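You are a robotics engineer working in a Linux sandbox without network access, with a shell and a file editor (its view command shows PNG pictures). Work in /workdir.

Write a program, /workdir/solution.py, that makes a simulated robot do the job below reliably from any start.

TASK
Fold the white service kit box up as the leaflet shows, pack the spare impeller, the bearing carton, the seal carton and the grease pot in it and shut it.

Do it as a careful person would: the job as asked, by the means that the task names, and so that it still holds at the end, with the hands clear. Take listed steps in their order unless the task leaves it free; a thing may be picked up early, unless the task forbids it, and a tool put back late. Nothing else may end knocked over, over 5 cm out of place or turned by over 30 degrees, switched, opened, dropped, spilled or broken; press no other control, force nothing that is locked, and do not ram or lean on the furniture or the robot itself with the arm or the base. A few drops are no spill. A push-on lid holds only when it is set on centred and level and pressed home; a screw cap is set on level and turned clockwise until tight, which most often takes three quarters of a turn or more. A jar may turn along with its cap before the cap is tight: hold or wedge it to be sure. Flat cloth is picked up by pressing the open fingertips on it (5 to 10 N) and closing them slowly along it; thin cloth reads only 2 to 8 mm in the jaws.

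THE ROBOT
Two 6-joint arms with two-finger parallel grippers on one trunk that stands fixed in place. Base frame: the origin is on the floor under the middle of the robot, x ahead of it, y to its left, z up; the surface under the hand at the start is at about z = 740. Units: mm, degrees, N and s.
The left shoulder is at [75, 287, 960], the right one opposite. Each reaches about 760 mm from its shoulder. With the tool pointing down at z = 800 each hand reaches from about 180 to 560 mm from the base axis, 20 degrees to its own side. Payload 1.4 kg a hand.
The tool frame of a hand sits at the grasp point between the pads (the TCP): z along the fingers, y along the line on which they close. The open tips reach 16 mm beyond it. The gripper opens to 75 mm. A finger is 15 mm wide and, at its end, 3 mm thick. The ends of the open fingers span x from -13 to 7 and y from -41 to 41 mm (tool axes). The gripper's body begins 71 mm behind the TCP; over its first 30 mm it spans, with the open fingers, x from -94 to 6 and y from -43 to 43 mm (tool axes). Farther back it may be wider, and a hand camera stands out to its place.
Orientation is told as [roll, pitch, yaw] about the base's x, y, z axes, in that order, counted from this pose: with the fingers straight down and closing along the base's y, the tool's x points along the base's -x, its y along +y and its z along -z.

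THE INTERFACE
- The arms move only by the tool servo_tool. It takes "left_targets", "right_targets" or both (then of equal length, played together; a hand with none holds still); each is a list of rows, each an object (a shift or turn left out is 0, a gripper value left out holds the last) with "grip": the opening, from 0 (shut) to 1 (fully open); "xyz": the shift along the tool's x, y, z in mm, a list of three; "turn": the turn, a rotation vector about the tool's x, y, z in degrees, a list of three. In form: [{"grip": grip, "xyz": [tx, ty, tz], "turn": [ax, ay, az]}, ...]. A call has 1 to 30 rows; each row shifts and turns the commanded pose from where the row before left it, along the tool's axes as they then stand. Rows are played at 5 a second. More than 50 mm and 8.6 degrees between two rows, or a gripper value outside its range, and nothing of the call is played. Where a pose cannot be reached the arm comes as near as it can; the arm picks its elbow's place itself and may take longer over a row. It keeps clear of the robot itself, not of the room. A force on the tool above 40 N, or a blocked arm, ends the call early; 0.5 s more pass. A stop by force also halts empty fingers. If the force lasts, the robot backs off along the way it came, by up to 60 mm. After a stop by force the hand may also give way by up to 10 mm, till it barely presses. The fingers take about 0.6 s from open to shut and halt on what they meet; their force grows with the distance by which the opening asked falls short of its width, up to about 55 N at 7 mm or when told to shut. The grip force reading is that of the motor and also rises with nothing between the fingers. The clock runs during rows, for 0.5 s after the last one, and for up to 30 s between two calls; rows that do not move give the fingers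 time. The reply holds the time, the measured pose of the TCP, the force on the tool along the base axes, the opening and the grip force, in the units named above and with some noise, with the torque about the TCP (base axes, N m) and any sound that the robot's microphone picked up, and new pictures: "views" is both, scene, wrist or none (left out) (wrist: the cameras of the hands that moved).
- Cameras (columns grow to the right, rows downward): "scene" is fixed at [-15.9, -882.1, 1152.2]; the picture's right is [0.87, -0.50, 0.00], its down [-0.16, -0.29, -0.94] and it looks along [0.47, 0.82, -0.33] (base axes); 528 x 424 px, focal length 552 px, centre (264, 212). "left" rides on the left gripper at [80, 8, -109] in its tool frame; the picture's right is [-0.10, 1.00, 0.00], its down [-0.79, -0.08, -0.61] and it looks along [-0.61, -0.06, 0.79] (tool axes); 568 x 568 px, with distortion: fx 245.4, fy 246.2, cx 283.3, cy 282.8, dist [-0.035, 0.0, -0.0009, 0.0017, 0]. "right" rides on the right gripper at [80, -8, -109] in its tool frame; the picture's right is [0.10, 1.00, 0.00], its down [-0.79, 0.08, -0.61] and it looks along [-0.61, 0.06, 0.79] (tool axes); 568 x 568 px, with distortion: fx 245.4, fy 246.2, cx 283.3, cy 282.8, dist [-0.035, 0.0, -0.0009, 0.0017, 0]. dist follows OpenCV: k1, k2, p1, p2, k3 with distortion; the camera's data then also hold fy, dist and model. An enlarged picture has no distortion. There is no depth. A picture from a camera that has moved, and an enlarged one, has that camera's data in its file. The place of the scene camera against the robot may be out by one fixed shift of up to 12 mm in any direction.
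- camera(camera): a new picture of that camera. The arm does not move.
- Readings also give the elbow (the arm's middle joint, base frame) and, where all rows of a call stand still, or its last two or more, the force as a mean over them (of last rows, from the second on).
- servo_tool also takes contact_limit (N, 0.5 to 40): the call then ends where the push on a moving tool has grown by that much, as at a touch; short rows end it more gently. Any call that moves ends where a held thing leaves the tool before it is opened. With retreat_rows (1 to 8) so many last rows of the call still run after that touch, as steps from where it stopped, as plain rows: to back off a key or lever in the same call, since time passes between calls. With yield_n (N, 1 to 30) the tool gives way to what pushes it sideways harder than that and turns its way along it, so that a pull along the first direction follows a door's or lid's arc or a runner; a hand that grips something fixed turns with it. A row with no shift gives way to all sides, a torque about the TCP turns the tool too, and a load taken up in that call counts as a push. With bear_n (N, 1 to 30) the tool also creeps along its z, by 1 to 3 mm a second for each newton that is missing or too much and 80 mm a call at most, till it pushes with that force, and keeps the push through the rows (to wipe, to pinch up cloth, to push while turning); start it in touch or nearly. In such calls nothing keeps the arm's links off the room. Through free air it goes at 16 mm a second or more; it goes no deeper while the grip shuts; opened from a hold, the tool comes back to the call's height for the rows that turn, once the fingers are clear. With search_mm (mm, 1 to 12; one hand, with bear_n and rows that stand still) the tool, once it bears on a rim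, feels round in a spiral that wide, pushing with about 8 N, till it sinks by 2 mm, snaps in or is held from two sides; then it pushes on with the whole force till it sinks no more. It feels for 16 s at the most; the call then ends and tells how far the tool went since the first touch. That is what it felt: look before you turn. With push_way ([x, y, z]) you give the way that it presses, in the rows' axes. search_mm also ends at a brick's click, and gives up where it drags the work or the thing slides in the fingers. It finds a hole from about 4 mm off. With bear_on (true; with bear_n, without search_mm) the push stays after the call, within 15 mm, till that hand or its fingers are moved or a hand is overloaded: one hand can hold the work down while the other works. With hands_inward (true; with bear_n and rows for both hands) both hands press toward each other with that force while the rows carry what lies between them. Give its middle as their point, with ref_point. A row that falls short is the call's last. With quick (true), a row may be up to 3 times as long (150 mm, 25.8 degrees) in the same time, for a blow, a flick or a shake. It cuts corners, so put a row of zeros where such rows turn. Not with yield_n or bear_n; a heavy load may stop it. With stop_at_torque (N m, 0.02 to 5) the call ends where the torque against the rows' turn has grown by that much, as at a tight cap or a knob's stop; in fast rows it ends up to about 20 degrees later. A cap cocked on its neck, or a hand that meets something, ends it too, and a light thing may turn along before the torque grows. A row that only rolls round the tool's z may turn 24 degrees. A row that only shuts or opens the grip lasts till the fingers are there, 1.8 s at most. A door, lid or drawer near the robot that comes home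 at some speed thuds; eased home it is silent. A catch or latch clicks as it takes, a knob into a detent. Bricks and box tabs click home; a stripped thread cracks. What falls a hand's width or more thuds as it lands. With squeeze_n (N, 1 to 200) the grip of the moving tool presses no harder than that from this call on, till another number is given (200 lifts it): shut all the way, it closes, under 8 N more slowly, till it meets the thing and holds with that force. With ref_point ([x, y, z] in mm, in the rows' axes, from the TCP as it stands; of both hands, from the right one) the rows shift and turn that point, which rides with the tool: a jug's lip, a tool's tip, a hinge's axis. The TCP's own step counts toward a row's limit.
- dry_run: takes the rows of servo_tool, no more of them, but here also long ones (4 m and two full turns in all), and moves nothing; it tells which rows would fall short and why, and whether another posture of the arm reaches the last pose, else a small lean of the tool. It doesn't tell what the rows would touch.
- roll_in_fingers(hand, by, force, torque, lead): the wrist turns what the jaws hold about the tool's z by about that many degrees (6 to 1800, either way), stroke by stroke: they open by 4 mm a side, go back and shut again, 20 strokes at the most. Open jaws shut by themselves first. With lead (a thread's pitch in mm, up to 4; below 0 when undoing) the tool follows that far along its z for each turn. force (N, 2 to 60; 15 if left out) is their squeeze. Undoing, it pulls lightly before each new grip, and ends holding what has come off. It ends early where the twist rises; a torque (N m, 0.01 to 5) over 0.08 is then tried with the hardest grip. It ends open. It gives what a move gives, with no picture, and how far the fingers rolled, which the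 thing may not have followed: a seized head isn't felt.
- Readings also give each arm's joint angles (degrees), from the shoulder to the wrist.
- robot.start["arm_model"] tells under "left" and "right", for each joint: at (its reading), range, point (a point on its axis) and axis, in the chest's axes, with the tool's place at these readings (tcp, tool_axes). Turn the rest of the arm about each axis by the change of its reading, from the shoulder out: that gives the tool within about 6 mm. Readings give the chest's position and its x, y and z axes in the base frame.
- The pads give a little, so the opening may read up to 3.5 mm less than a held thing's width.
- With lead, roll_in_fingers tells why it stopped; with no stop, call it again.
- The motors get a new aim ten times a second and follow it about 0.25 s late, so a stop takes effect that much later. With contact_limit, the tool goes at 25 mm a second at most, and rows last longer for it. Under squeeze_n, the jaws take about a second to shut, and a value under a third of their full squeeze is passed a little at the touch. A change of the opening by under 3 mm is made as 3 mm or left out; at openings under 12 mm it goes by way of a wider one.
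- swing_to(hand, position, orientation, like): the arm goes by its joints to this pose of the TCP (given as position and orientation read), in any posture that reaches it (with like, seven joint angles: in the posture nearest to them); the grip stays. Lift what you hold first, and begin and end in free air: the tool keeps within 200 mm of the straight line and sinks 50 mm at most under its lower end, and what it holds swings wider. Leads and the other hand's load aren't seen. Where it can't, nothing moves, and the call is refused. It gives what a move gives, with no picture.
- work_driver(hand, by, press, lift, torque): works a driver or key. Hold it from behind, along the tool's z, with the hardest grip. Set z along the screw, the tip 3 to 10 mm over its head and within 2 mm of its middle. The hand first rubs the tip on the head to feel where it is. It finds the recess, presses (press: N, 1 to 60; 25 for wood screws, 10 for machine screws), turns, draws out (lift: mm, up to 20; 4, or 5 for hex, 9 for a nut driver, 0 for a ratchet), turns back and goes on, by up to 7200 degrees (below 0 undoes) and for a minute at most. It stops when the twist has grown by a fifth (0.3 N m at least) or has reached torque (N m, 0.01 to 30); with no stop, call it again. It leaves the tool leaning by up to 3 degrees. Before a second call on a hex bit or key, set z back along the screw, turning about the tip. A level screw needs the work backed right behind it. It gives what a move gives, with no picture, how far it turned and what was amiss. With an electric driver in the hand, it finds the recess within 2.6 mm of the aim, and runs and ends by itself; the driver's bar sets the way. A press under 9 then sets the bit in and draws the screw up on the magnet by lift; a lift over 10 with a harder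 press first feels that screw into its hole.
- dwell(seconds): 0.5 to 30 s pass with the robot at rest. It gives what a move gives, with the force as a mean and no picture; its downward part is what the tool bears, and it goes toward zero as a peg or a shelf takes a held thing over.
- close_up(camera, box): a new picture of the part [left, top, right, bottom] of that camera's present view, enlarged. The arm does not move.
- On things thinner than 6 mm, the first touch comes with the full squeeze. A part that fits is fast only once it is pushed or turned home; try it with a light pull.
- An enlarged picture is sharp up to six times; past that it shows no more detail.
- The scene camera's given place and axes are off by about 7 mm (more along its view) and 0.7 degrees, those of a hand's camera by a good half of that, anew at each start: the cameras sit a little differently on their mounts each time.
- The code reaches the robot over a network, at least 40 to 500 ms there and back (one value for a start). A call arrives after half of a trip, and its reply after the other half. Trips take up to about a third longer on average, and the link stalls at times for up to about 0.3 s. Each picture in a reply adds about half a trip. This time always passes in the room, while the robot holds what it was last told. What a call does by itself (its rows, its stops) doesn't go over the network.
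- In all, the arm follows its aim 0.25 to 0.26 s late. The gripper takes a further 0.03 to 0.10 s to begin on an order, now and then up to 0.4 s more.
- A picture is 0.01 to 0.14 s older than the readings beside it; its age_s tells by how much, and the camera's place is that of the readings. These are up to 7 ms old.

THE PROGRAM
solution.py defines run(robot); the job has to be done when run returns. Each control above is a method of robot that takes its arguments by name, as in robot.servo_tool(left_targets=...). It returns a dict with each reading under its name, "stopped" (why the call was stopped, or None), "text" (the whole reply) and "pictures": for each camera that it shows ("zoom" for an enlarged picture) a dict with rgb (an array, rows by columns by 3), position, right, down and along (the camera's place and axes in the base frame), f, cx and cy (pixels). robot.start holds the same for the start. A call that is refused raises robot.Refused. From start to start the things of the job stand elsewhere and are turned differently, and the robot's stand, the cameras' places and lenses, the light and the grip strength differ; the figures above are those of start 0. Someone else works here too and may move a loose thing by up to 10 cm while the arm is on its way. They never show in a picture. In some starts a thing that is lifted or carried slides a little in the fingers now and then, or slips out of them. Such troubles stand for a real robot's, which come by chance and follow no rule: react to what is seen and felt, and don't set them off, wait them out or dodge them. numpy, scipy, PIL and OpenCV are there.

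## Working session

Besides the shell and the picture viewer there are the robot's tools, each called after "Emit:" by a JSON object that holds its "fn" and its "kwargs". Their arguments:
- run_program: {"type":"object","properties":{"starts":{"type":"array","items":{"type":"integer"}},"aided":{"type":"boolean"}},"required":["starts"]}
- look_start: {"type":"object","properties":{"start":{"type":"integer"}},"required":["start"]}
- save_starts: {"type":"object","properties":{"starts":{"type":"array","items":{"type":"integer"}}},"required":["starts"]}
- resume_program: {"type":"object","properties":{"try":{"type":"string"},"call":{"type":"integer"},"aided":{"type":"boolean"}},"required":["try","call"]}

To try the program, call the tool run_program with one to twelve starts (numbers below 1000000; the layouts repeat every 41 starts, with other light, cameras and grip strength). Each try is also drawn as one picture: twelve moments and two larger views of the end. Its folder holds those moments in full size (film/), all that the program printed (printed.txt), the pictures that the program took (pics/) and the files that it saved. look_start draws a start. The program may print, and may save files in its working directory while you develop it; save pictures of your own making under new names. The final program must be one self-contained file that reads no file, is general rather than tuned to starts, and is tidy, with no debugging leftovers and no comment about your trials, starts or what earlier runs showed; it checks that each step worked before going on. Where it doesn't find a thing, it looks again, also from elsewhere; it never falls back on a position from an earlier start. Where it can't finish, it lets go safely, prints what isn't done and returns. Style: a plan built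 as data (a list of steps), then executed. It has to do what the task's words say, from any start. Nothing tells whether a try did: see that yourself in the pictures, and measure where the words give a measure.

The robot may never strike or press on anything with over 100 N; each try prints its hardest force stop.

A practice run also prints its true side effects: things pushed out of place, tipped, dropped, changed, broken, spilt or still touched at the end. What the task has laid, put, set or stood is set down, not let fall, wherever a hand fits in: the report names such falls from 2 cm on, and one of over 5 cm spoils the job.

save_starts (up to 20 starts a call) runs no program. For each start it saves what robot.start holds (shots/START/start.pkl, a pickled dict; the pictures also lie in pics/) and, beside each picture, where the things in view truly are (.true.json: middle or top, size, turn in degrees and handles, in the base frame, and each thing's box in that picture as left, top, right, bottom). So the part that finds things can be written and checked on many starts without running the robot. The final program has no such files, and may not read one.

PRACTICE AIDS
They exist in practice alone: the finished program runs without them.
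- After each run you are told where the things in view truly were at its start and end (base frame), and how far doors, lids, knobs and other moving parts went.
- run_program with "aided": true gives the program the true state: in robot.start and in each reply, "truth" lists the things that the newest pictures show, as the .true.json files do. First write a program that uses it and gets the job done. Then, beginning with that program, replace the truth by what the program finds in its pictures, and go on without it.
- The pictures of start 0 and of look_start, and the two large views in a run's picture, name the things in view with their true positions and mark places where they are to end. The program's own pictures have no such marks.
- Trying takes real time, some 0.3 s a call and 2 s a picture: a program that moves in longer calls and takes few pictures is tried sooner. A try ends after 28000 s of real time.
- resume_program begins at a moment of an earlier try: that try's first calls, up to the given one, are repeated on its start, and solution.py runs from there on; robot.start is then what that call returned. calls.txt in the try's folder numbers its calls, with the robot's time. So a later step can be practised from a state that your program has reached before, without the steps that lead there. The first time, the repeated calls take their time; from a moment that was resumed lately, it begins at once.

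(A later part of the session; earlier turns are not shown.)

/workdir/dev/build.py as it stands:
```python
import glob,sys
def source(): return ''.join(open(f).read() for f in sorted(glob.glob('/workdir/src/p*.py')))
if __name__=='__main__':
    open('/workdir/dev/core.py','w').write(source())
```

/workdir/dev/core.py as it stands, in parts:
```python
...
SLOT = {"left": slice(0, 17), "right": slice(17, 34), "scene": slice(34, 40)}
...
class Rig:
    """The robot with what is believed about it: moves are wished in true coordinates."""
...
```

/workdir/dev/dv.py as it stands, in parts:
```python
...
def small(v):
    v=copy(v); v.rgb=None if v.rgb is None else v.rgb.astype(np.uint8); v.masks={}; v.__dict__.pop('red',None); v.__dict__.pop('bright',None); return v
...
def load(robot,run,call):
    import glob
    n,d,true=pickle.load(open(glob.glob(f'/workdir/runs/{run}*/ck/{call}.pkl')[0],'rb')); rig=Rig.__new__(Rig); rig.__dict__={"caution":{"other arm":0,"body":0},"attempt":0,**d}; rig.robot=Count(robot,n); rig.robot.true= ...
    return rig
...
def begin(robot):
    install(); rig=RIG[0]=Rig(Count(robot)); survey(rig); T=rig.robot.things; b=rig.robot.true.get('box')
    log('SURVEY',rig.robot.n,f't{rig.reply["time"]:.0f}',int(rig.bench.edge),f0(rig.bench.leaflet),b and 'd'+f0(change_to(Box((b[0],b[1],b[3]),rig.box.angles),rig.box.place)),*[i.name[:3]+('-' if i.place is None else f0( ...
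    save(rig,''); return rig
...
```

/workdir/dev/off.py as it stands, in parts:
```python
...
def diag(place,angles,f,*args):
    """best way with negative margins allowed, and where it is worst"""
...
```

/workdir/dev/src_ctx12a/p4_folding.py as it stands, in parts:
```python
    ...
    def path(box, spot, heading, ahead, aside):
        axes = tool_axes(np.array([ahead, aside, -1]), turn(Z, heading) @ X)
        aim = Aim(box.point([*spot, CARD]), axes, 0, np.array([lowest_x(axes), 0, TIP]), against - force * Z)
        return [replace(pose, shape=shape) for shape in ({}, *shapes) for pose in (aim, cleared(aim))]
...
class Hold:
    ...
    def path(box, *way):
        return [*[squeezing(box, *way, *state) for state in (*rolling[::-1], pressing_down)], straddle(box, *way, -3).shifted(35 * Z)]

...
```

```bash
cd /workdir; cat dev/off2.py dev/vb.py dev/tr dev/seg dev/ed.py; tail -30 runs/085_start10/log.txt | cut -c1-220; grep SURVEY runs/085_start10/log.txt
```

```text
"""offline feasibility scans"""
import sys; sys.path.insert(0,'/workdir/dev')
from core import *
import core,pickle,time
np.set_printoptions(precision=1,suppress=True,linewidth=170)
class Done(Exception): pass
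class FakeRobot:
    start=pickle.load(open('/workdir/shots/0/start.pkl','rb'))
def least(s,hand,aims): return {k:float(v.min()) for k,v in s.margins(hand,aims,s.box).items()}
class OffRig(Rig):
    def choose(s,path,ways):
        b=s.rank(path,ways); raise Done((b[0].score,b[0].hand,b[0].way,least(s,b[0].hand,b[0].aims)) if b else None)
    def choose_pair(s,path,ways,helping,helps,m):
        try: h,w,hp=Rig.choose_pair(s,path,ways,helping,helps,m)
        except Trouble: raise Done(None)
        a=path(s.box,*w); b=helping(s.box,*hp); gap=arm_room(s.sweep(h,[x for x in a if not x.alone]),s.sweep(other(h),b))-LEAST_GAP
        d={**least(s,h,a),**{'H'+k:v for k,v in least(s,other(h),b).items()},'gap':gap/2,'twist':float(m(stacked(a),stacked(b[:1]))[0])}
        raise Done((soft_min(d.values()),h,(w,hp),d))
def mk(edge=187,leaf=(720,0,0),place=(400,0,180),cls=OffRig):
    rig=mk.base.get(cls) or mk.base.setdefault(cls,cls(FakeRobot)); rig=copy(rig); rig.belief=Belief(); rig.items=deepcopy(KIT)
    rig.bench=Bench(edge,np.array(leaf,float)); rig.belief.x[PLACE]=place; return rig
mk.base={}
def walk(rig):
    core.find_stance=lambda rig,st: (9,st.stance)
    for st in make_plan(rig):
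        yield st
        for k,v in st.likely.items(): rig.belief.expect(k,v,1)
def pr(rig,st,place):
    r=copy(rig); r.belief=deepcopy(rig.belief); r.belief.x[PLACE]=place
    try: st.action(r,*st.arguments)
    except Done as d: return d.args[0]
def br(r):
    if r is None: return 'X'.ljust(8)
    k=min(r[3],key=r[3].get); return f'{r[1][0]}{r[3][k]:.0f}{k[:4]}'.ljust(8)
def full(r):
    return 'X' if r is None else re.sub(r'(\d)\.\d+',r'\1',f'{r[0]} {r[1]} {r[2]} '.replace('np.float64','').replace('np.int64','')+' '.join(f'{k}{v:.0f}' for k,v in r[3].items() if v<12))
class Dg(OffRig):
    def one(s,path,ways,hands):
        out=[]
        for hand in hands:
            best=None
            for w in ways:
                m=s.margins(hand,path(s.box,*w),s.box); sc=soft_min(v.min() for v in m.values())
                if best is None or sc>best[0]: best=(round(sc),hand[0],w,{k:(round(v.min()),int(v.argmin())) for k,v in m.items() if v.min()<10})
            out.append(best)
        return out
    def choose(s,path,ways): raise Done(s.one(path,list(ways),HANDS))
    def choose_pair(s,path,ways,helping,helps,m): raise Done(s.one(path,list(ways),HANDS)+['H']+s.one(helping,list(helps)[::3],HANDS))
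def dg(place,angles,f,*a,**k):
    rig=mk(place=place,cls=Dg,**k)
    for n,v in angles.items(): rig.belief.expect(n,v,1)
    try: f(rig,*a)
    except Done as d: print(place,str(d.args[0]).replace('np.float64',''))
def pb(place,angles,f,*a,**k):
    rig=mk(place=place,**k)
    for n,v in angles.items(): rig.belief.expect(n,v,1)
    try: f(rig,*a)
    except Done as d: return d.args[0]
if __name__=='__main__':
    rig=mk(edge=int(sys.argv[2]) if len(sys.argv)>2 else 187); which=eval(sys.argv[1])
    for i,st in enumerate(walk(rig)):
        if st.stance is None or i not in which: continue
        t0=time.time(); print(i,st.name[:24].ljust(24),*[br(pr(rig,st,np.add(st.stance,(dx,0,0)))) for dx in (-40,-20,0,20,40,75)],st.stance[0],f'{(time.time()-t0)/6:.1f}s',flush=True)
"""offline fit_box on saved observations: vb.py GLOB"""
from dv import *
import glob
seen=None
for f in sorted(glob.glob('/workdir/runs/'+sys.argv[1]+'*/obs/[0-9]*.pkl')):
    if len(sys.argv)>2 and not any(c in f for c in sys.argv[2:]): continue
    belief,views,before,unsure,T=pickle.load(open(f,'rb')); views=[big(v) for v in views]; before=Box(before.place,before.angles); t0=time.time()
    key=(f[:-8],str(T))
    if key==seen: continue
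    seen=key
    share,b=fit_box(belief,views,before,unsure); B=b.box; o=[]
    for k,v in sorted(T.items()):
        if k=='box': o.append('d'+f0(change_to(Box((v[0],v[1],v[3]),B.angles),B.place)))
        elif PN[k] in unsure or abs(B.angle(PN[k])-v)>4: o.append(f'{k}={v:.0f}/{B.angle(PN[k]):.0f}')
    bad=share<.68 or any(abs(B.angle(PN[k])-v)>4.5 for k,v in T.items() if PN.get(k) in unsure)
    if bad or len(sys.argv)>2: print(f.split('/')[3][4:],f[-8:-4],f's{share:.2f}',*o,f'{time.time()-t0:.1f}s',flush=True)
    cv2.imwrite('/workdir/view/a.png',np.hstack([overlay(v,None) for v in views]))
#!/usr/bin/env python3
"""compact per-step digest of a run's logs: tr RUN [width]"""
import sys,glob,re,itertools
W=int(sys.argv[2]) if len(sys.argv)>2 else 420
for d in sorted(glob.glob('/workdir/runs/'+sys.argv[1]+'*')):
    print('==',d.split('/')[-1]); steps=[['survey',[],0]]
    for l in open(d+'/log.txt'):
        w=l.split()
        if not w: continue
        if w[0]=='STEP': steps.append([w[1]+' '+' '.join(w[2:]).replace('the ',''),[],0])
        elif w[0]=='SAYS': steps[-1][1].append(w[1]+':'+l.split(': ',1)[-1].strip().replace('the ','')[:34]); steps[-1][2]+=9
        elif w[0] in('FAILED','CRASH') or 'Error' in w[0]: steps[-1][1].append(l.strip()[:6 if w[0]=='FAILED' else 90]); steps[-1][2]+=9
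        elif w[0]=='ODD' and 'left the tool' not in l: steps[-1][1].append('ODD'+w[1]+' '+' '.join(w[2:])[:40]); steps[-1][2]+=9
        elif w[0]=='SEEN':
            a=[x for x in w[4:] if '=' in x and (not re.match(r'[RL][FB]E',x) or 'ear' in steps[-1][0])]
            if a: steps[-1][1].append(w[1]+'['+' '.join(a[:4])+']'); steps[-1][2]+=1
    for n,ev,bad in steps:
        if bad>2:
            out=[]
            for k,g in itertools.groupby(ev,key=lambda e:re.sub(r'^\d+','',e)): g=list(g); out.append(g[0]+(f'x{len(g)}' if len(g)>1 else ''))
            s=' '.join(out); print(' #'+n+':',s if len(s)<W else s[:W*2//3]+' … '+s[-W//3:])
#!/bin/bash
# usage: seg RUN_startN from to [width]
awk -v a=$2 -v b=$3 '{n=($1+0>0)?$1+0:(($2+0>0)?$2+0:n)} n>=a&&n<=b' /workdir/runs/$1/log.txt | grep -v -E "^[0-9]+ travel .*w75/0$" | sed -E 's/^([0-9]+) ([a-z_<>]{2})[a-z_<>]* /\1\2 /; s/ r-?[01],-?[01],-?[01] / /g' | grep -v "^ODD.*left the tool" | cut -c1-${4:-130}
def sub(f,a,b,n=1):
    import glob
    f=glob.glob('/workdir/src/'+f+'*')[0] if '/' not in f else '/workdir/'+f
    s=open(f).read(); assert s.count(a)==n,(f,a,s.count(a))
    open(f,'w').write(s.replace(a,b))
def swap(f,name,new):
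    """replace a whole def (top level or method) by new text"""
    import glob,re
    f=glob.glob('/workdir/src/'+f+'*')[0]; s=open(f).read()
    m=re.search(r'^( *)def '+name+r'\(.*?(?=\n+\1(?:def |class |@|# |[A-Z_]+ ?[=,])|\n+(?:def |class |@|# -|[A-Z_]+ ?[=,])|\n*\Z)',s,re.S|re.M); assert m,name
    open(f,'w').write(s[:m.start()]+new.strip('\n')+s[m.end():])
532 travel l@244,-277,259 e3,-4,-1 r0,0,1 F1,2,-0 w75/0
SEEN 534 t1194 s0.82 BW=24 IW=98/86 LID=-1 WT=82/87 @403,-21,160 d7,4,0
STEP 534 fold the back wall up
  pair ('right', (0, -1, -40, 0), ((45, -40), 135, -0.2, -0.4))
535 travel r@5,358,82 e5,3,-4 r0,-1,-1 F0,1,-1 w0/42
537 travel l@46,-53,73 e3,5,-6 r0,0,-0 F-3,0,-0 w0/40
538 land l@45,-43,13 e0,-3,-0 r0,0,1 F0,-1,-3 w0/40
539 land l@44,-40,9 e-1,0,6 r0,0,1 F0,-1,-7 w0/41
540 land l@43,-42,8 e-1,-2,-1 r-2,1,1 F-1,-2,-13 w0/41
543 swing_lid r@0,3,171 e0,-7,-1 r-1,0,0 F-1,-2,0 w0/42 box406,-14,741,160,0 LID=35
544 __exit__ l@41,-67,80 e-2,-8,-5 r-2,2,0 F0,-1,1 w0/41
545 travel l@241,-278,258 e4,-2,-2 r0,0,0 F1,1,-1 w75/0 FL=-2 BW=90
546 swing_lid r@2,-35,87 e2,-2,-3 r0,0,-0 F-1,-3,0 w0/42 LID=74
548 swing_lid r@-2,146,258 e-2,-4,3 r-1,1,-0 F0,0,1 w0/42 box420,20,741,160,0 LID=42 BW=49
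549 travel r@26,329,261 e3,1,1 r0,0,-0 F3,-1,-0 w75/0
SEEN 556 t1239 s0.78 BW=49 IW=97/85 LID=42 WT=82/87 @420,20,160 d8,3,0
STEP 556 fold the left wing in
SAYS 556 fold the left wing in: there is no place for the box at which that can be done
SEEN 558 t1239 s0.78 BW=49 FL=-1 IW=97/85 LID=42 LW=1 WT=82/87 @420,20,160 d8,3,-0
SAYS 558 fold the left wing in: there is no place for the box at which that can be done
SEEN 560 t1239 s0.77 BW=49 FL=-1 IW=97/85 LID=42 LW=1 WT=82/88 @420,20,160 d8,2,-0
SAYS 560 fold the left wing in: there is no place for the box at which that can be done
SEEN 562 t1239 s0.74 BW=49 FL=-1/-4 IW=97/85 LID=42 LW=1 WT=82/88 @420,20,160 d8,2,-0
SAYS 562 fold the left wing in: there is no place for the box at which that can be done
SEEN 564 t1239 s0.75 BW=49 FL=-1 IW=97/85 LID=42 LW=1 WT=82/88 @420,20,160 d8,2,-0
SAYS 564 fold the left wing in: there is no place for the box at which that can be done
SEEN 566 t1239 s0.76 BW=49 FL=-1/-4 IW=97/85 LID=42 LW=1 WT=82/88 @420,20,160 d7,2,-0
SAYS 566 fold the left wing in: there is no place for the box at which that can be done
SEEN 568 t1239 s0.76 BW=49 FL=-1 IW=97/85 LID=42 LW=1 WT=82/88 @420,20,160 d7,2,-0
FAILED 12 fold the left wing in
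SURVEY 32 t72 232 740,130,14 d8,1,-1 imp6,-5 bea1,-11 sea6,12 gre3,7
```

```bash
cd /workdir; cat runs/085_start6/log.txt | cut -c1-200 | head -60; python3 dev/vb.py 085_start6 0102
```

```text
1 travel l@129,-202,213 e-2,1,3 r0,1,-0 F2,1,-2 w75/0 box405,146,741,161,0
4 travel l@71,20,110 e-1,3,0 r0,0,0 F-2,0,-0 w75/0
6 travel l@20,26,109 e-1,1,-1 r0,0,0 F1,-1,-1 w75/0
8 travel r@-34,480,262 e1,2,2 r0,0,-0 F1,-1,-1 w75/0
9 travel l@54,21,111 e3,1,1 r0,0,-0 F2,-1,-0 w75/0
11 travel l@60,21,113 e0,2,3 r0,0,-0 F2,0,0 w75/0
13 travel l@12,30,109 e1,3,-1 r0,0,-0 F-2,-1,0 w75/0
15 travel l@179,-121,263 e1,3,3 r0,0,0 F0,0,1 w75/0
16 travel r@-122,510,212 e-1,-1,2 r0,0,-0 F0,-1,-1 w75/0
19 travel r@60,193,111 e3,-3,1 r0,0,0 F-1,-2,-0 w75/0
21 travel r@40,149,108 e-1,1,-2 r0,0,-0 F0,0,-1 w75/0
23 travel r@51,181,109 e2,5,-1 r2,0,0 F1,3,0 w75/0
25 travel r@53,185,113 e0,0,3 r0,0,0 F0,1,-1 w75/0
27 travel r@36,137,110 e0,-1,-0 r0,0,0 F-2,-3,1 w75/0
30 travel r@-39,479,263 e0,0,3 r0,0,-0 F2,-1,-1 w75/0
SURVEY 33 t79 220 704,-80,-4 d0,-2,-1 imp-4,-10 bea-15,-9 sea-2,7 gre-11,1
STEP 33 lift the right side
37 travel l@-165,-197,49 e4,4,-5 r0,-1,-0 F-3,-1,-0 w75/0
ITEM 38 bear l off14 @660,282,740 d-3,-3 y-0 tilt0
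39 travel l@-164,-203,45 e2,2,-2 r0,-1,0 F3,1,1 w75/0
ITEM 40 bear l off1 @661,282,740 d-2,-3 y-1 tilt0
41 shift_ite l@-191,-214,24 e3,2,-4 r0,0,-1 F-3,-2,-1 w75/0
42 shift_ite l@-189,-213,-3 e5,3,-3 r0,-1,-1 F-3,-2,-6 w75/0
43 shift_ite l@-189,-213,-3 e5,3,-3 r0,-1,-1 F-4,-2,-6 w75/0
44 shift_ite l@-192,-214,-2 e2,2,-2 r0,0,-1 F0,-1,-2 w50/16
45 shift_ite l@-187,-212,29 e7,4,-11 r1,-2,-1 F1,0,2 w50/17 bea658,285,780,91,2
46 travel l@147,-340,35 e7,1,-5 r0,-1,0 F1,0,-0 w50/16 bea384,514,783,61,1
47 set_down l@145,-341,8 e6,0,-4 r0,-1,0 F0,0,0 w50/17 bea385,515,756,61,0
48 set_down l@145,-338,0 e6,2,0 r0,0,0 F-2,-1,-8 w50/16 bea384,513,749,61,0
49 set_down l@145,-338,0 e6,2,-0 r0,0,0 F0,0,-2 w50/16
50 set_down l@145,-341,1 e5,0,0 r0,0,0 F0,0,-0 w64/0
51 set_down l@143,-343,41 e4,-2,1 r0,0,0 F0,1,1 w64/0
ITEM 52 bear l off4 @388,508,740 d3,-5 y-0 tilt0
53 travel r@-10,387,55 e0,0,0 r0,0,0 F1,1,-0 w75/0
ITEM 54 seal r off22 @279,-258,740 d-7,-15 y1 tilt0
55 travel r@-15,409,58 e-2,0,3 r0,0,0 F2,1,1 w75/0
ITEM 56 seal r off1 @279,-258,740 d-7,-15 y0 tilt0
57 shift_ite r@-16,422,28 e1,1,0 r1,0,0 F-1,0,-2 w75/0
58 shift_ite r@-17,423,-2 e-1,2,-2 r0,0,0 F0,1,-1 w75/0
59 shift_ite r@-18,423,-2 e-1,2,-2 r0,0,1 F1,1,-0 w75/0
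60 shift_ite r@-18,423,-3 e-1,2,-3 r0,0,1 F0,0,-4 w42/16
61 shift_ite r@-22,421,41 e-5,0,1 r0,1,1 F-1,0,1 w42/16 sea289,-242,794,91,1
62 travel r@-159,573,38 e2,1,-2 r0,0,-0 F-2,1,0 w42/16 sea377,-444,800,-91,2
63 set_down r@-159,573,11 e2,2,-1 r-1,0,-1 F1,0,0 w42/16 sea378,-444,772,-91,2
64 set_down r@-158,571,-6 e4,0,-6 r-1,-1,-1 F0,0,-1 w42/16 sea378,-443,755,-91,2
65 set_down r@-158,570,-6 e3,-1,-6 r-1,-1,-1 F1,1,0 w42/16
66 set_down r@-158,570,-6 e4,-1,-6 r-1,-1,-1 F1,0,-0 w56/0 sea378,-443,749,-91,0
67 set_down r@-163,572,38 e-2,1,-2 r-1,0,-1 F0,1,2 w56/0
ITEM 68 seal r off4 @367,-449,740 d-11,-6 y0 tilt0
69 travel r@-179,420,57 e-1,-3,2 r0,0,1 F-2,0,1 w75/0
ITEM 70 grea r off6 @424,-310,740 d-11,-5 y-11 tilt0
71 shift_ite r@-170,422,26 e1,1,-2 r0,-1,-0 F0,-1,0 w75/0
72 shift_ite r@-170,422,-5 e1,2,-5 r1,0,-0 F0,0,-1 w75/0
73 shift_ite r@-168,423,-6 e3,2,-6 r1,0,-0 F2,0,-0 w75/0
74 shift_ite r@-167,422,-6 e3,2,-6 r1,-1,-0 F0,-1,-2 w43/17
75 shift_ite r@-171,422,38 e0,1,-2 r1,0,-1 F0,-1,1 w43/17 gre437,-304,793,11,1
76 travel r@-225,674,38 e-1,-2,-2 r-1,0,0 F-3,0,-0 w43/16 gre412,-547,794,101,3
77 set_down r@-224,675,9 e0,-1,-3 r-1,0,0 F-1,-1,-1 w43/17 gre412,-547,765,102,3
78 set_down r@-220,673,-7 e4,-3,-7 r-1,-1,0 F-1,-1,-4 w43/16 gre410,-545,750,102,2
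79 set_down r@-220,673,-6 e4,-3,-6 r-1,-1,0 F1,0,-4 w43/16
start6 0102 s0.48 d-1,-1,-0 0.3s
```

View /workdir/view/a.png

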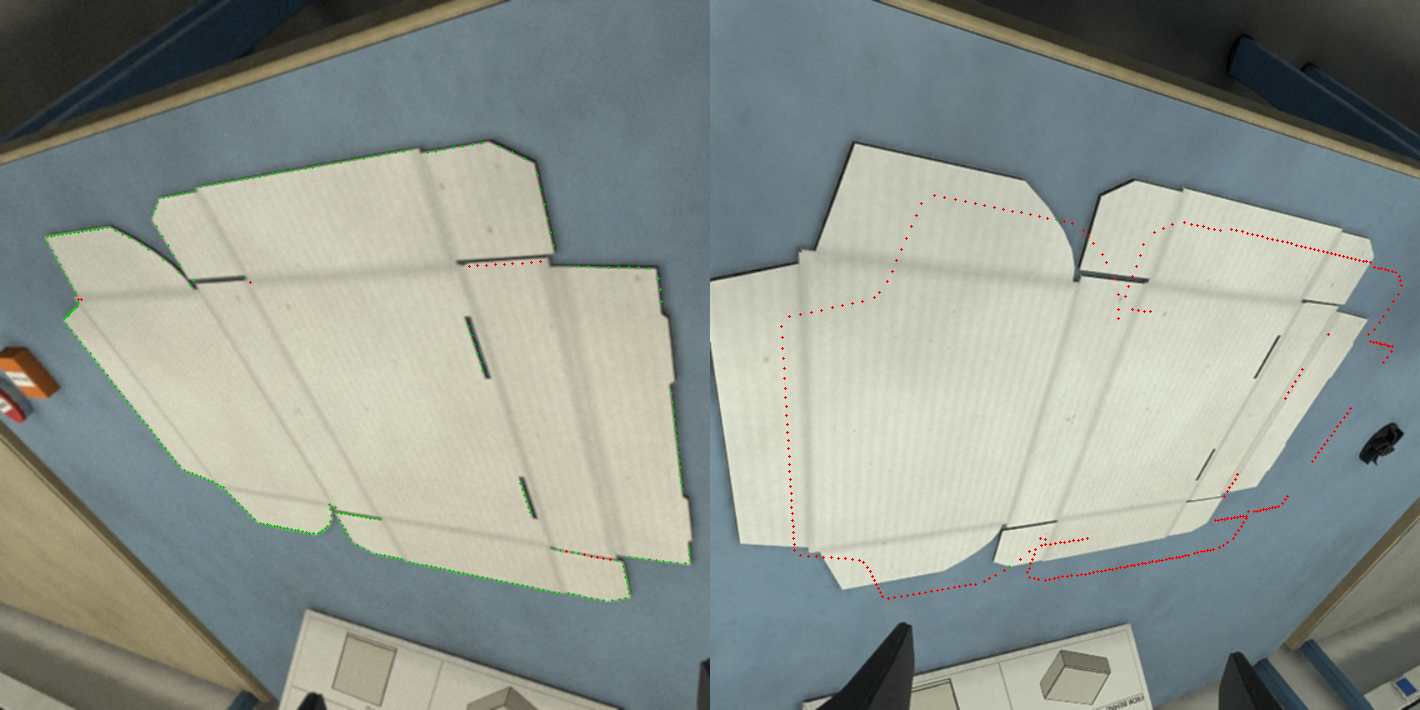

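```bash
cd /workdir; sed -n '66,90p' runs/085_start6/log.txt | cut -c1-200; ls runs/085_start6/obs runs/085_start6/fit | head -70
```

```text
84 travel r@-43,213,43 e7,-7,-0 r0,0,0 F1,2,1 w0/41
87 drag l@38,10,2 e3,-5,-1 r-1,-1,1 F1,5,-9 w0/41 r@-179,311,-18 e4,18,-21 r3,-2,0 F-3,-1,-4 w0/41 box416,33,742,179,0
88 drag l@34,8,64 e-4,-2,2 r0,1,1 F-1,0,0 w0/41 r@-187,309,43 e-8,-2,1 r0,1,0 F0,0,1 w0/41
89 travel l@143,-301,264 e3,-1,4 r0,0,-0 F0,-1,1 w75/0
90 travel r@137,340,262 e1,0,2 r0,0,-0 F1,-1,-1 w75/0
SEEN 102 t219 s0.48 @416,33,179 d2,-14,1
SAYS 102 lift the right side: the box can't be made out
SEEN 114 t219 s0.47 RS=0 @416,33,179 d2,-14,1
SAYS 114 lift the right side: the box can't be made out
SEEN 126 t219 s0.48 RS=0 @416,33,179 d2,-14,1
SAYS 126 lift the right side: the box can't be made out
  choose ('left', ((49.7), -1))
127 travel l@78,-42,42 e-3,8,4 r1,1,-1 F0,1,-1 w75/0
129 lift_edge l@87,-56,14 e6,-6,1 r-1,0,-0 F0,-1,-1 w75/0
130 lift_edge l@85,-55,2 e5,-5,-1 r-1,0,-0 F0,-1,-6 w75/0
131 track l@78,-50,4 e-2,-1,1 r-1,0,-1 F-2,1,-2 w64/0 box419,32,742,178,0
132 track l@77,-49,3 e-5,0,1 r0,1,-0 F0,0,-2 w64/0 box422,31,742,178,0
133 lift_edge l@77,-49,2 e1,0,-1 r0,-1,-1 F-4,1,-26 w64/0
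134 lift_edge l@77,-49,2 e1,0,-2 r0,-1,-1 F-6,0,-26 w64/0
135 lift_edge l@77,-49,1 e1,0,-2 r0,-1,-1 F-6,-1,-25 w63/6
136 lift_edge l@77,-49,1 e1,0,-2 r0,-1,-1 F-6,0,-23 w63/15
137 lift_edge l@76,-49,1 e-1,0,-2 r0,0,-1 F-7,2,-22 w62/15 RS=3
138 lift_edge l@75,-49,1 e-2,0,-2 r-1,0,-1 F-8,2,-22 w62/13 RS=7
139 lift_edge l@75,-49,1 e-1,0,-2 r0,1,-1 F-9,0,-22 w62/12 RS=13
140 lift_edge l@76,-49,1 e-1,0,-2 r0,0,-0 F-8,2,-21 w61/15 RS=21
runs/085_start6/fit:
0000_left_19.jpg
0000_left_95.jpg
0000_right_23.jpg
0000_right_92.jpg
0000_scene_26.jpg
0000_scene_96.jpg
0003_left_90.jpg
0005_left_93.jpg
0007_left_93.jpg
0010_left_82.jpg
0012_left_96.jpg
0014_left_98.jpg
0018_right_3.jpg
0020_right_42.jpg
0022_right_58.jpg
0024_right_46.jpg
0026_right_43.jpg
0028_right_10.jpg
0085_left_88.jpg
0092_left_95.jpg
0092_right_0.jpg
0097_left_95.jpg
0097_right_0.jpg
0102_left_95.jpg
0102_right_0.jpg
0104_left_92.jpg
0104_right_0.jpg
0109_left_94.jpg
0109_right_0.jpg
0114_left_93.jpg
0114_right_0.jpg
0116_left_93.jpg
0116_right_1.jpg
0121_left_93.jpg
0121_right_1.jpg
0126_left_93.jpg
0126_right_1.jpg
0128_left_89.jpg
0146_left_93.jpg
0146_right_1.jpg
0151_left_93.jpg
0151_right_2.jpg
0156_left_93.jpg
0156_right_1.jpg
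0158_left_93.jpg
0158_right_1.jpg
0163_left_94.jpg
0163_right_1.jpg
0168_left_94.jpg
0168_right_1.jpg
0170_left_18.jpg
0171_right_9.jpg
0172_scene_86.jpg
0190_left_91.jpg
0190_right_1.jpg
0195_left_93.jpg
0195_right_1.jpg
0200_left_92.jpg
0200_right_1.jpg
0202_left_93.jpg
0202_right_1.jpg
0207_left_93.jpg
0207_right_0.jpg
0212_left_94.jpg
0212_right_1.jpg
0214_left_16.jpg
0215_right_10.jpg
0216_scene_83.jpg
0234_left_95.jpg
```

```bash
cd /workdir; python3 -c "
import cv2,numpy as np
d='runs/085_start6/fit/'
ims=[cv2.imread(d+f) for f in ('0000_right_92.jpg','0018_right_3.jpg','0020_right_42.jpg','0022_right_58.jpg')]
ims=[cv2.resize(i,(600,600)) for i in ims]
cv2.imwrite('view/a.png',np.vstack([np.hstack(ims[:2]),np.hstack(ims[2:])]))
"; cat > /tmp/a.py <<'E'
from dv import *
n,d,t=pickle.load(open('/workdir/runs/085_start6/ck/33.pkl','rb'))
b=d['belief']; print(b.x[SLOT['left']]); print(b.x[SLOT['right']]); print(np.sqrt(np.diag(b.cov))[SLOT['right']])
E
cd dev; PYTHONPATH=. python3 /tmp/a.py; ls ../runs/085_start6/pics | head -30
```

```text
000_left.json
000_left.png
000_right.json
000_right.png
000_scene.json
000_scene.png
003_zoom.json
003_zoom.png
004_left.json
004_left.png
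006_left.json
006_left.png
009_left.json
009_left.png
013_left.json
013_left.png
016_left.json
016_left.png
019_left.json
019_left.png
023_zoom.json
023_zoom.png
024_right.json
024_right.png
027_right.json
027_right.png
029_right.json
029_right.png
032_right.json
032_right.pngTraceback (most recent call last):
  File "/tmp/a.py", line 1, in <module>
    from dv import *
  File "/workdir/dev/dv.py", line 3, in <module>
    from core import *
  File "/workdir/dev/core.py", line 8, in <module>
    import cv2
ModuleNotFoundError: No module named 'cv2'
```

View /workdir/view/a.png

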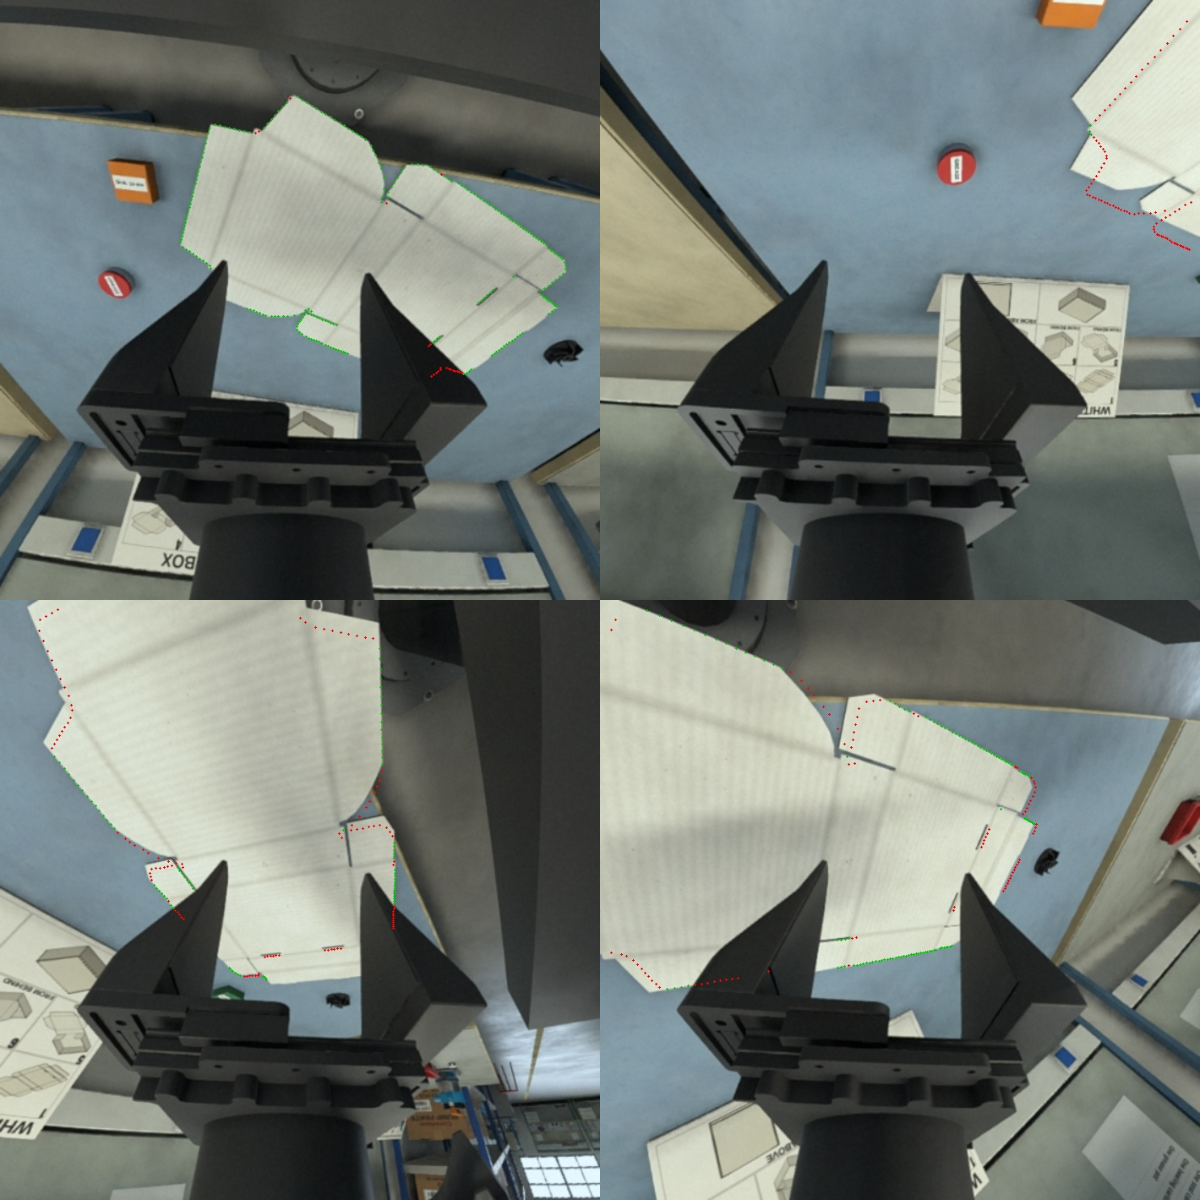

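```bash
cd /workdir; cat > /tmp/a.py <<'E'
import sys; sys.path.insert(0,'/workdir/dev')
from dv import *
import glob
for f in sorted(glob.glob('/workdir/runs/085_*/ck')):
    k=min(int(x[:-4]) for x in os.listdir(f))
    n,d,t=pickle.load(open(f'{f}/{k}.pkl','rb'))
    b=d['belief']; print(f.split('/')[3],k); print('  ',b.x[SLOT['left']]); print('  ',b.x[SLOT['right']])
print(np.sqrt(np.diag(b.cov))[SLOT['right']])
E
python3 /tmp/a.py; head -12 runs/085_start6/calls.txt | cut -c1-200; python3 - <<'E'
import pickle
s=pickle.load(open('/workdir/shots/6/start.pkl','rb'))
print(s['text'][:1200])
E
```

```text
085_start0 31
   [-0.1  0.5  0.2 -0.9 -0.6 -2.6 -0.7  0.1  0.2  0.2 -1.2 -2.   0.7  2.9 -0.1 -0.2  0.2]
   [-0.6  0.2  0.1  0.4 -1.6  2.6  1.1 -1.  -1.3  0.2 -0.9  7.9  0.  -5.7  0.1 -0.3 -0.2]
085_start10 32
   [ 0.7  0.3 -0.6 -2.3  1.5 -1.8 -1.1  0.2  0.3 -0.  -0.6  1.5  0.5 -3.9 -0.4 -0.1 -0.1]
   [-0.4 -0.9  0.9 -1.8 -1.2 -4.5  0.4 -0.5  2.1  0.1 -1.  -4.7  6.4  0.8 -0.1  0.1  0.4]
085_start11 33
   [ 0.4  0.2  0.3 -1.9  0.3 -2.3 -3.6 -0.9 -1.3 -0.  -1.2 -2.9  2.5 -5.  -0.1  0.1 -0.1]
   [-0.8  0.   0.6  0.9 -0.9  1.6  4.5  1.1 -3.5  0.1 -1.2  7.5 -0.4 -7.4 -0.2  0.1 -0.3]
085_start14 34
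   [-0.2 -0.1  0.   2.   0.1 -0.5  1.7 -1.4 -2.2  0.1 -0.5  1.  -0.8 -4.5 -0.1  0.2  0.3]
   [ 0.5  0.1  0.7  0.4  0.4 -4.7 -1.3  0.7 -1.4  0.1 -1.2  9.1 -5.1 -1.5 -0.2 -0.3 -0. ]
085_start2 31
   [ 0.3  0.3  0.8  1.7  0.6 -2.8  1.7 -0.5 -2.4 -0.  -1.2 -0.9 -2.7  4.3 -0.  -0.5  0.1]
   [ 0.3  0.3  0.2  0.6  0.7  2.3 -1.   0.2 -1.8  0.1 -1.  -8.3  7.5  1.7 -0.1 -0.2 -0.1]
085_start3 31
   [-0.   0.4 -0.4 -0.4  0.5  1.5  0.4 -0.3 -2.1  0.2 -1.  -0.2 -1.2 -2.3 -0.2  0.1  0. ]
   [ 0.   0.1  0.4 -1.9 -0.1  1.1 -0.2  0.5 -1.6 -0.1 -1.2  3.3  0.2  5.2  0.1  0.2 -0. ]
085_start30 31
   [-0.2 -0.3  0.8  2.  -0.3  2.6  2.3 -0.4 -1.4 -0.1 -0.3 -2.8  0.1  0.6 -0.2 -0.   0.2]
   [ 0.3  0.6  0.7  1.3  0.5  0.3 -1.1  0.1 -1.  -0.1 -1.5 -4.  -1.7  2.9  0.1  0.4 -0.4]
085_start5 31
   [-1.4  0.1  0.1  3.7 -0.9 -0.6  7.1  2.8 -1.9 -0.  -0.5 -3.7  0.6  5.4 -0.1 -0.5 -0. ]
   [ 1.4 -0.2  0.6 -4.1 -0.4  4.1 -5.5 -2.9  0.2 -0.  -0.9  0.4 -0.  -7.7 -0.3 -0.1  0. ]
085_start6 33
   [-0.1  0.1  0.6 -1.5 -1.5  2.6 -1.8  1.7 -0.7  0.2 -1.1 -0.9 -2.5  8.2 -0.2 -0.2 -0. ]
   [-0.8  0.9  0.9 -1.   2.2 -1.7  2.2 -1.9 -1.   0.2  1.1  4.8  5.5 -9.3 -0.2 -0.  -0.1]
085_start7 32
   [ 0.6  0.2  0.1  1.7  2.5  1.7  0.4 -2.9 -2.   0.2 -0.8 -3.8 -0.2  1.4 -0.6 -0.   0. ]
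   [ 0.2 -0.1  0.4  1.2  0.3 -1.9 -0.1  2.4 -1.7  0.  -0.7 -2.8 -1.3  1.   0.2  0.3 -0. ]
085_start8 33
   [ 0.   0.5 -0.1 -1.6 -0.2 -1.7 -0.3 -0.1  0.3  0.  -1.1 -4.4 -4.3 10.  -0.   0.1 -0. ]
   [-0.4  0.  -0.2 -1.  -1.2 -0.5 -0.  -0.7 -1.1 -0.  -0.6  1.1 -4.8  2.1 -0.1 -0.1  0.4]
085_start9 24
   [-0.4  0.1 -0.3 -1.4 -0.7 -4.7 -1.  -0.  -1.8  0.4 -0.9  0.2  3.3 -0.1  0.3  0.  -0. ]
   [-0.6 -0.4  0.2 -0.4 -2.3 -0.8  0.3 -0.7  2.3  0.2 -1.2 -0.2  4.4  1.5 -0.1  0.1  0. ]
[0.3 0.5 0.4 0.3 0.3 0.3 1.8 1.6 1.6 0.3 0.2 0.7 0.6 0.8 0.2 0.2 0.2]
1 10.1 s servo_tool
2 10.4 s close_up
3 11.0 s camera
4 14.3 s servo_tool
5 14.7 s camera
6 18.1 s servo_tool
7 18.4 s camera
8 23.2 s servo_tool
9 27.7 s servo_tool
10 28.1 s camera
11 32.6 s servo_tool
12 32.9 s camera
time: 0.0
left_position: [306.9, 242.6, 951.8]
left_orientation: [-0.8, -0.4, -1.2]
left_wrist_force: [-0.8, 0.3, -0.8]
left_ft_torque: [0.02, 0.02, 0.02]
left_gripper_width: 75.0
left_finger_force: 0.1
left_joint angles: [10.9, 5.2, 0.0, 105.5, 68.8, 89.3, 9.7]
left_elbow: [103.0, 291.9, 1223.0]
right_position: [267.1, -41.5, 951.0]
right_orientation: [0.7, 0.2, 0.8]
right_wrist_force: [0.0, 0.4, -0.1]
right_ft_torque: [0.05, 0.02, -0.01]
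right_gripper_width: 75.0
right_finger_force: 0.0
right_joint angles: [45.6, 19.4, 0.0, 88.5, 71.8, 89.3, 44.8]
right_elbow: [134.9, -223.0, 1208.9]
chest position: [0.0, 0.1, 960.0]
chest axes: [[1.0, -0.0004, 0.0], [0.0004, 1.0, 0.0], [0.0, 0.0, 1.0]]
```

```bash
cd /workdir; cat src/p1_geometry.py | sed -n 1,235p
```

```text
import re
from contextlib import suppress
from copy import copy, deepcopy
from dataclasses import dataclass, field, replace
from functools import cached_property, partial
from itertools import islice, product

import cv2
import numpy as np
from scipy.ndimage import gaussian_filter, map_coordinates
from scipy.optimize import least_squares
from scipy.spatial.distance import cdist
from scipy.spatial.transform import Rotation

# --------------------------------------------------------------------------- geometry

X, Y, Z = np.eye(3)
HANDS = ("left", "right")
TABLE = 740.0
DOWN = np.diag([-1.0, 1.0, -1.0])       # tool axes at orientation [0, 0, 0]


class Trouble(Exception):
    """A step did not go as planned."""


class OutOfReach(Trouble):
    """The arms can't do a step where the things lie."""


class Rehearsed(Exception):
    """A step that was only thought through has come to its first move; tells the least margin of the way chosen."""


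def wrapped(a):
    return (a + 180) % 360 - 180


def sind(a):
    return np.sin(np.radians(a))


def cosd(a):
    return np.cos(np.radians(a))


def atand(y, x):
    return np.degrees(np.arctan2(y, x))


def norm(v):
    return np.linalg.norm(v, axis=-1)


def unit(v):
    v = np.asarray(v, float)
    return v / (norm(v)[..., None] + 1e-12)


def cross(a, b):
    a, b = np.asarray(a, float), np.asarray(b, float)
    return a[..., [1, 2, 0]] * b[..., [2, 0, 1]] - a[..., [2, 0, 1]] * b[..., [1, 2, 0]]


def grid(xs, ys, zs):
    """All combinations of these coordinates, as an array with a last axis of three."""
    return np.stack(np.meshgrid(xs, ys, zs, indexing="ij"), -1).squeeze().astype(float)


def apply(matrices, vectors):
    return (matrices @ np.asarray(vectors)[..., None])[..., 0]


def parts(v):
    """The components along an array's last axis."""
    return np.moveaxis(v, -1, 0)


def turn(axis, degrees):
    """Rotation matrices about a unit axis."""
    x, y, z = axis
    c, s = cosd(degrees)[..., None, None], sind(degrees)[..., None, None]
    return c * np.eye(3) + s * np.array([[0, -z, y], [z, 0, -x], [-y, x, 0]]) + (1 - c) * np.outer(axis, axis)


def spin(vector):
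    """Rotation matrix of a rotation vector in degrees."""
    return turn(unit(vector), norm(vector))


def rotvec(matrix):
    return Rotation.from_matrix(matrix).as_rotvec(degrees=True)


def tool_axes(along, toward):
    """Tool axes with z along `along` and x as near to `toward` as can be."""
    z = unit(along)
    x = unit(toward - z * (z @ toward))
    return np.c_[x, cross(z, x), z]


def segment_gaps(a, b):
    """Distances between the segments of a and those of b (each ... x 2 x 3)."""
    da, db, r = a[..., 1, :] - a[..., 0, :], b[..., 1, :] - b[..., 0, :], a[..., 0, :] - b[..., 0, :]
    aa, bb, ab = (da * da).sum(-1) + 1e-9, (db * db).sum(-1) + 1e-9, (da * db).sum(-1)
    ar, br = (da * r).sum(-1), (db * r).sum(-1)
    s = np.clip((ab * br - ar * bb) / (aa * bb - ab * ab + 1e-6), 0, 1)
    t = np.clip((ab * s + br) / bb, 0, 1)
    s = np.clip((ab * t - ar) / aa, 0, 1)
    return norm(r + da * s[..., None] - db * t[..., None])


# --------------------------------------------------------------------------- the arms

LIMITS = np.array([[-148, 173], [-88, 118], [26, 175], [-88, 88], [2, 178], [-118, 118.0]])
WRIST_TO_TCP = np.array([44, 0, 166.3])
UPPER_ARM, FOREARM, FOREARM_BEND = 264.0, np.hypot(245, 60), atand(60, 245)
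STIFFNESS = np.radians([80, 80, 80, 10, 10, 10.0])          # N m a degree
MOST_TORQUE = np.array([12, 12, 12, 3.3, 3.3, 3.3])         # N m, before an arm counts as blocked
MOST_LAG = 108.0                                            # mm, likewise
FLEX = np.array([0.08, 0.06, 0.06, 0.55, 0.55, 0.55])       # degrees a N m, beyond the motors
BACKLASH = np.array([0.19, 0.07, 0.0, 0.02, 0.09, 0.05])    # degrees
RESTING_BIAS = np.array([0, 0.05, 0.4, -0.1, 0.1, 0])       # degrees
PLATFORM = 172.0                                            # the x up to which the robot's platform overhangs the table
FULL_OPENING = 75.0
TIP = 16.0                                                  # the fingertips' z in the tool frame


def side_of(hand):
    return 1 if hand == "right" else -1


def shoulder(hand):
    return np.array([60, -300.0 * side_of(hand), 960])


def chain(hand, q):
    """TCP, tool axes, joint axes and points on them, for sets of six joint angles."""
    s, (q1, q2, q3, q4, q5, q6) = side_of(hand), parts(q)
    r1 = turn(Z, s * q1)
    p2 = shoulder(hand) + r1 @ [20, 0, 0]
    p3 = p2 + r1 @ turn(Y, q2) @ [0, 0, UPPER_ARM]
    p4 = p3 + r1 @ turn(Y, q2 + q3 - 90) @ [245, 0, 60]
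    r4 = r1 @ turn(Y, q2 + q3 + q4 - 180)
    wrist = p4 - r4 @ [0, 0, 74]
    r5 = r4 @ turn(X, -s * (q5 - 90))
    axes = r5 @ turn(Z, -s * q6) @ DOWN
    joints = np.stack([s * r1 @ Z, r1 @ Y, r1 @ Y, r1 @ Y, -s * r4 @ X, -s * r5 @ Z], -2)
    return wrist + axes @ WRIST_TO_TCP, axes, joints, np.stack([shoulder(hand) + 0 * p2, p2, p3, p4, wrist, wrist], -2)


def joints_for(hand, p, axes):
    """Joint angles for tool poses; beyond the arm's length the elbow comes out straight."""
    s, (x, y, z) = side_of(hand), parts(p - axes @ WRIST_TO_TCP - shoulder(hand))
    heading = atand(y, x)
    m = turn(Z, -heading) @ axes @ DOWN
    pitch = atand(m[..., 0, 2], m[..., 2, 2])
    r, z = np.hypot(x, y) - 20 + 74 * sind(pitch), z + 74 * cosd(pitch)
    c = (r * r + z * z - UPPER_ARM ** 2 - FOREARM ** 2) / (2 * UPPER_ARM * FOREARM)
    bend = np.degrees(np.arccos(np.clip(c, -1, 1)))
    q2 = atand(r, z) - atand(FOREARM * sind(bend), UPPER_ARM + FOREARM * cosd(bend))
    q3 = bend + FOREARM_BEND
    roll = np.degrees(np.arcsin(np.clip(m[..., 1, 2], -1, 1)))
    return np.stack([s * heading, q2, q3, pitch - q2 - q3 + 180, 90 + s * roll, -s * atand(m[..., 1, 0], m[..., 1, 1])], -1)


def joint_room(q):
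    return np.minimum(q - LIMITS[:, 0], LIMITS[:, 1] - q).min(-1)


def weight_torque(links):
    """The torque of the arm's own weight at each joint, N m."""
    _, axes, joints, at = links
    centres = np.array([(at[1] + at[2]) / 2, (at[2] + at[3]) / 2, (at[3] + at[4]) / 2,
                        at[4] + axes @ [0, 0, 20], at[4] + axes @ [8, 0, 85]])
    borne = np.triu(np.ones((6, 5)), -1) * [1.5, 1.0, 0.45, 0.4, 0.7] * 9.8e-3
    levers = borne @ centres - borne.sum(1)[:, None] * at
    return (cross(levers, -Z) * joints).sum(1)


def friction(links):
    """How far each joint trails its command in motion, in degrees."""
    reach = norm((links[3][..., 4, :] - links[3][..., 0, :])[..., :2])
    return np.array([0.3, 0.3, 1.0, 1.0, 1.05, 1.1]) + reach[..., None] * np.eye(6)[1] / 330


FINGER = [((3, 2, 14), (0, 7, -45), 4), ((-3, 2, 14), (-36, 4, -17), 3), ((-36, 4, -17), (-88, 6, -42), 6), ((-8, 4, -5), (-25, 9, -45), 7)]
PALM = [((-5, -42, -68), (-5, 42, -68), 12), ((-45, -42, -68), (-45, 42, -68), 12), ((-84, -42, -62), (-84, 42, -62), 10),
        ((-46, 0, -110), (-43, 0, -180), 30), ((0, 0, -105), (86, 0, -118), 8), ((86, -8, -116), (86, 8, -116), 14)]
JAW = np.repeat([-1, 1, 0], [len(FINGER), len(FINGER), len(PALM)])      # the side to which each part of the hand opens
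HAND_SEGMENTS = np.array([part[:2] for part in FINGER * 2 + PALM], float) * np.where(JAW[:, None, None] < 0, [1, -1, 1], 1)
RADII = np.array([part[2] for part in FINGER * 2 + PALM] + [31, 48, 50, 42.0])
BEAD_SHARES = np.linspace(0, 1, 5)
BEAD_RADII, ON_FINGER = RADII.repeat(len(BEAD_SHARES)), (np.arange(len(RADII)) < 2 * len(FINGER)).repeat(len(BEAD_SHARES))


def arm_capsules(hand, q, opening):
    """The arm as segments, to be taken with RADII: fingers, palm, wrist motors, forearm and upper arm."""
    p, axes, joints, at = chain(hand, q)
    local = HAND_SEGMENTS + np.multiply.outer(np.multiply.outer(opening / 2, JAW), [Y, Y])
    segments = local @ axes.swapaxes(-1, -2)[..., None, :, :] + p[..., None, None, :]
    _, upper, elbow, knuckle, wrist, _ = np.moveaxis(at, -2, 0)
    motor, up = wrist - 68 * side_of(hand) * joints[..., 4, :], unit(knuckle - wrist)
    above = unit(60 * (knuckle - elbow) + 245 * cross(knuckle - elbow, joints[..., 1, :]))
    links = np.stack([motor - 10 * up, motor + 27 * up, knuckle, knuckle, knuckle + 7 * above, elbow + 64 * above, elbow, upper], -2)
    return np.concatenate([segments, links.reshape(*links.shape[:-2], 4, 2, 3)], -3)


def body_room(segments):
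    """Clearance from the robot's own platform and trunk."""
    x, y, z = parts(segments[..., :-2, :, :])
    platform = np.hypot(np.maximum(x - PLATFORM, 0), np.maximum(z - 868, 0))
    shoulders = np.hypot(x - 70, abs(y) - 300) - 62
    return (np.min([platform, shoulders, x - 105], 0) - RADII[:-2, None]).min((-1, -2))


def arm_gaps(a, b, first=0):
    """Clearances between two arms, from their capsule `first` on."""
    gaps = segment_gaps(a[..., first:, None, :, :], b[..., None, first:, :, :]) - RADII[first:, None] - RADII[first:]
    return gaps.min((-1, -2))


def arm_room(a, b):
    """The least clearance between any pose of one arm and any of the other."""
    (a, radii_a), (b, radii_b) = ((s.reshape(-1, 2, 3), np.resize(RADII, s.size // 6)) for s in (a, b))
    apart = cdist(a.mean(1), b.mean(1)) - radii_a[:, None] - radii_b
    i, k = np.nonzero(apart - norm(a[:, 1] - a[:, 0])[:, None] / 2 - norm(b[:, 1] - b[:, 0]) / 2 <= apart.min() + 1e-6)
    return (segment_gaps(a[i], b[k]) - radii_a[i] - radii_b[k]).min()


def beads(segments):
    """Capsules as rows of balls, to be taken with BEAD_RADII."""
    points = segments[..., :1, :] + np.diff(segments, axis=-2) * BEAD_SHARES[:, None]
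    return points.reshape(*segments.shape[:-3], -1, 3)
```

```bash
cd /workdir; cat > solution.py <<'E'
import sys; sys.path.insert(0,'/workdir/dev')
from dv import *
def run(robot):
    L=[]
    _v=Rig.view
    def v(self,camera,window=None,picture=None):
        r=_v(self,camera,window,picture); L.append((small(r),window,{k:x for k,x in self.reply.items() if k!='pictures'})); return r
    Rig.view=v
    rig=begin(robot)
    pickle.dump((L,rig.robot.true,rig.belief),open('survey.pkl','wb'))
E
python3 dev/build.py
```

```text
(no output)
```

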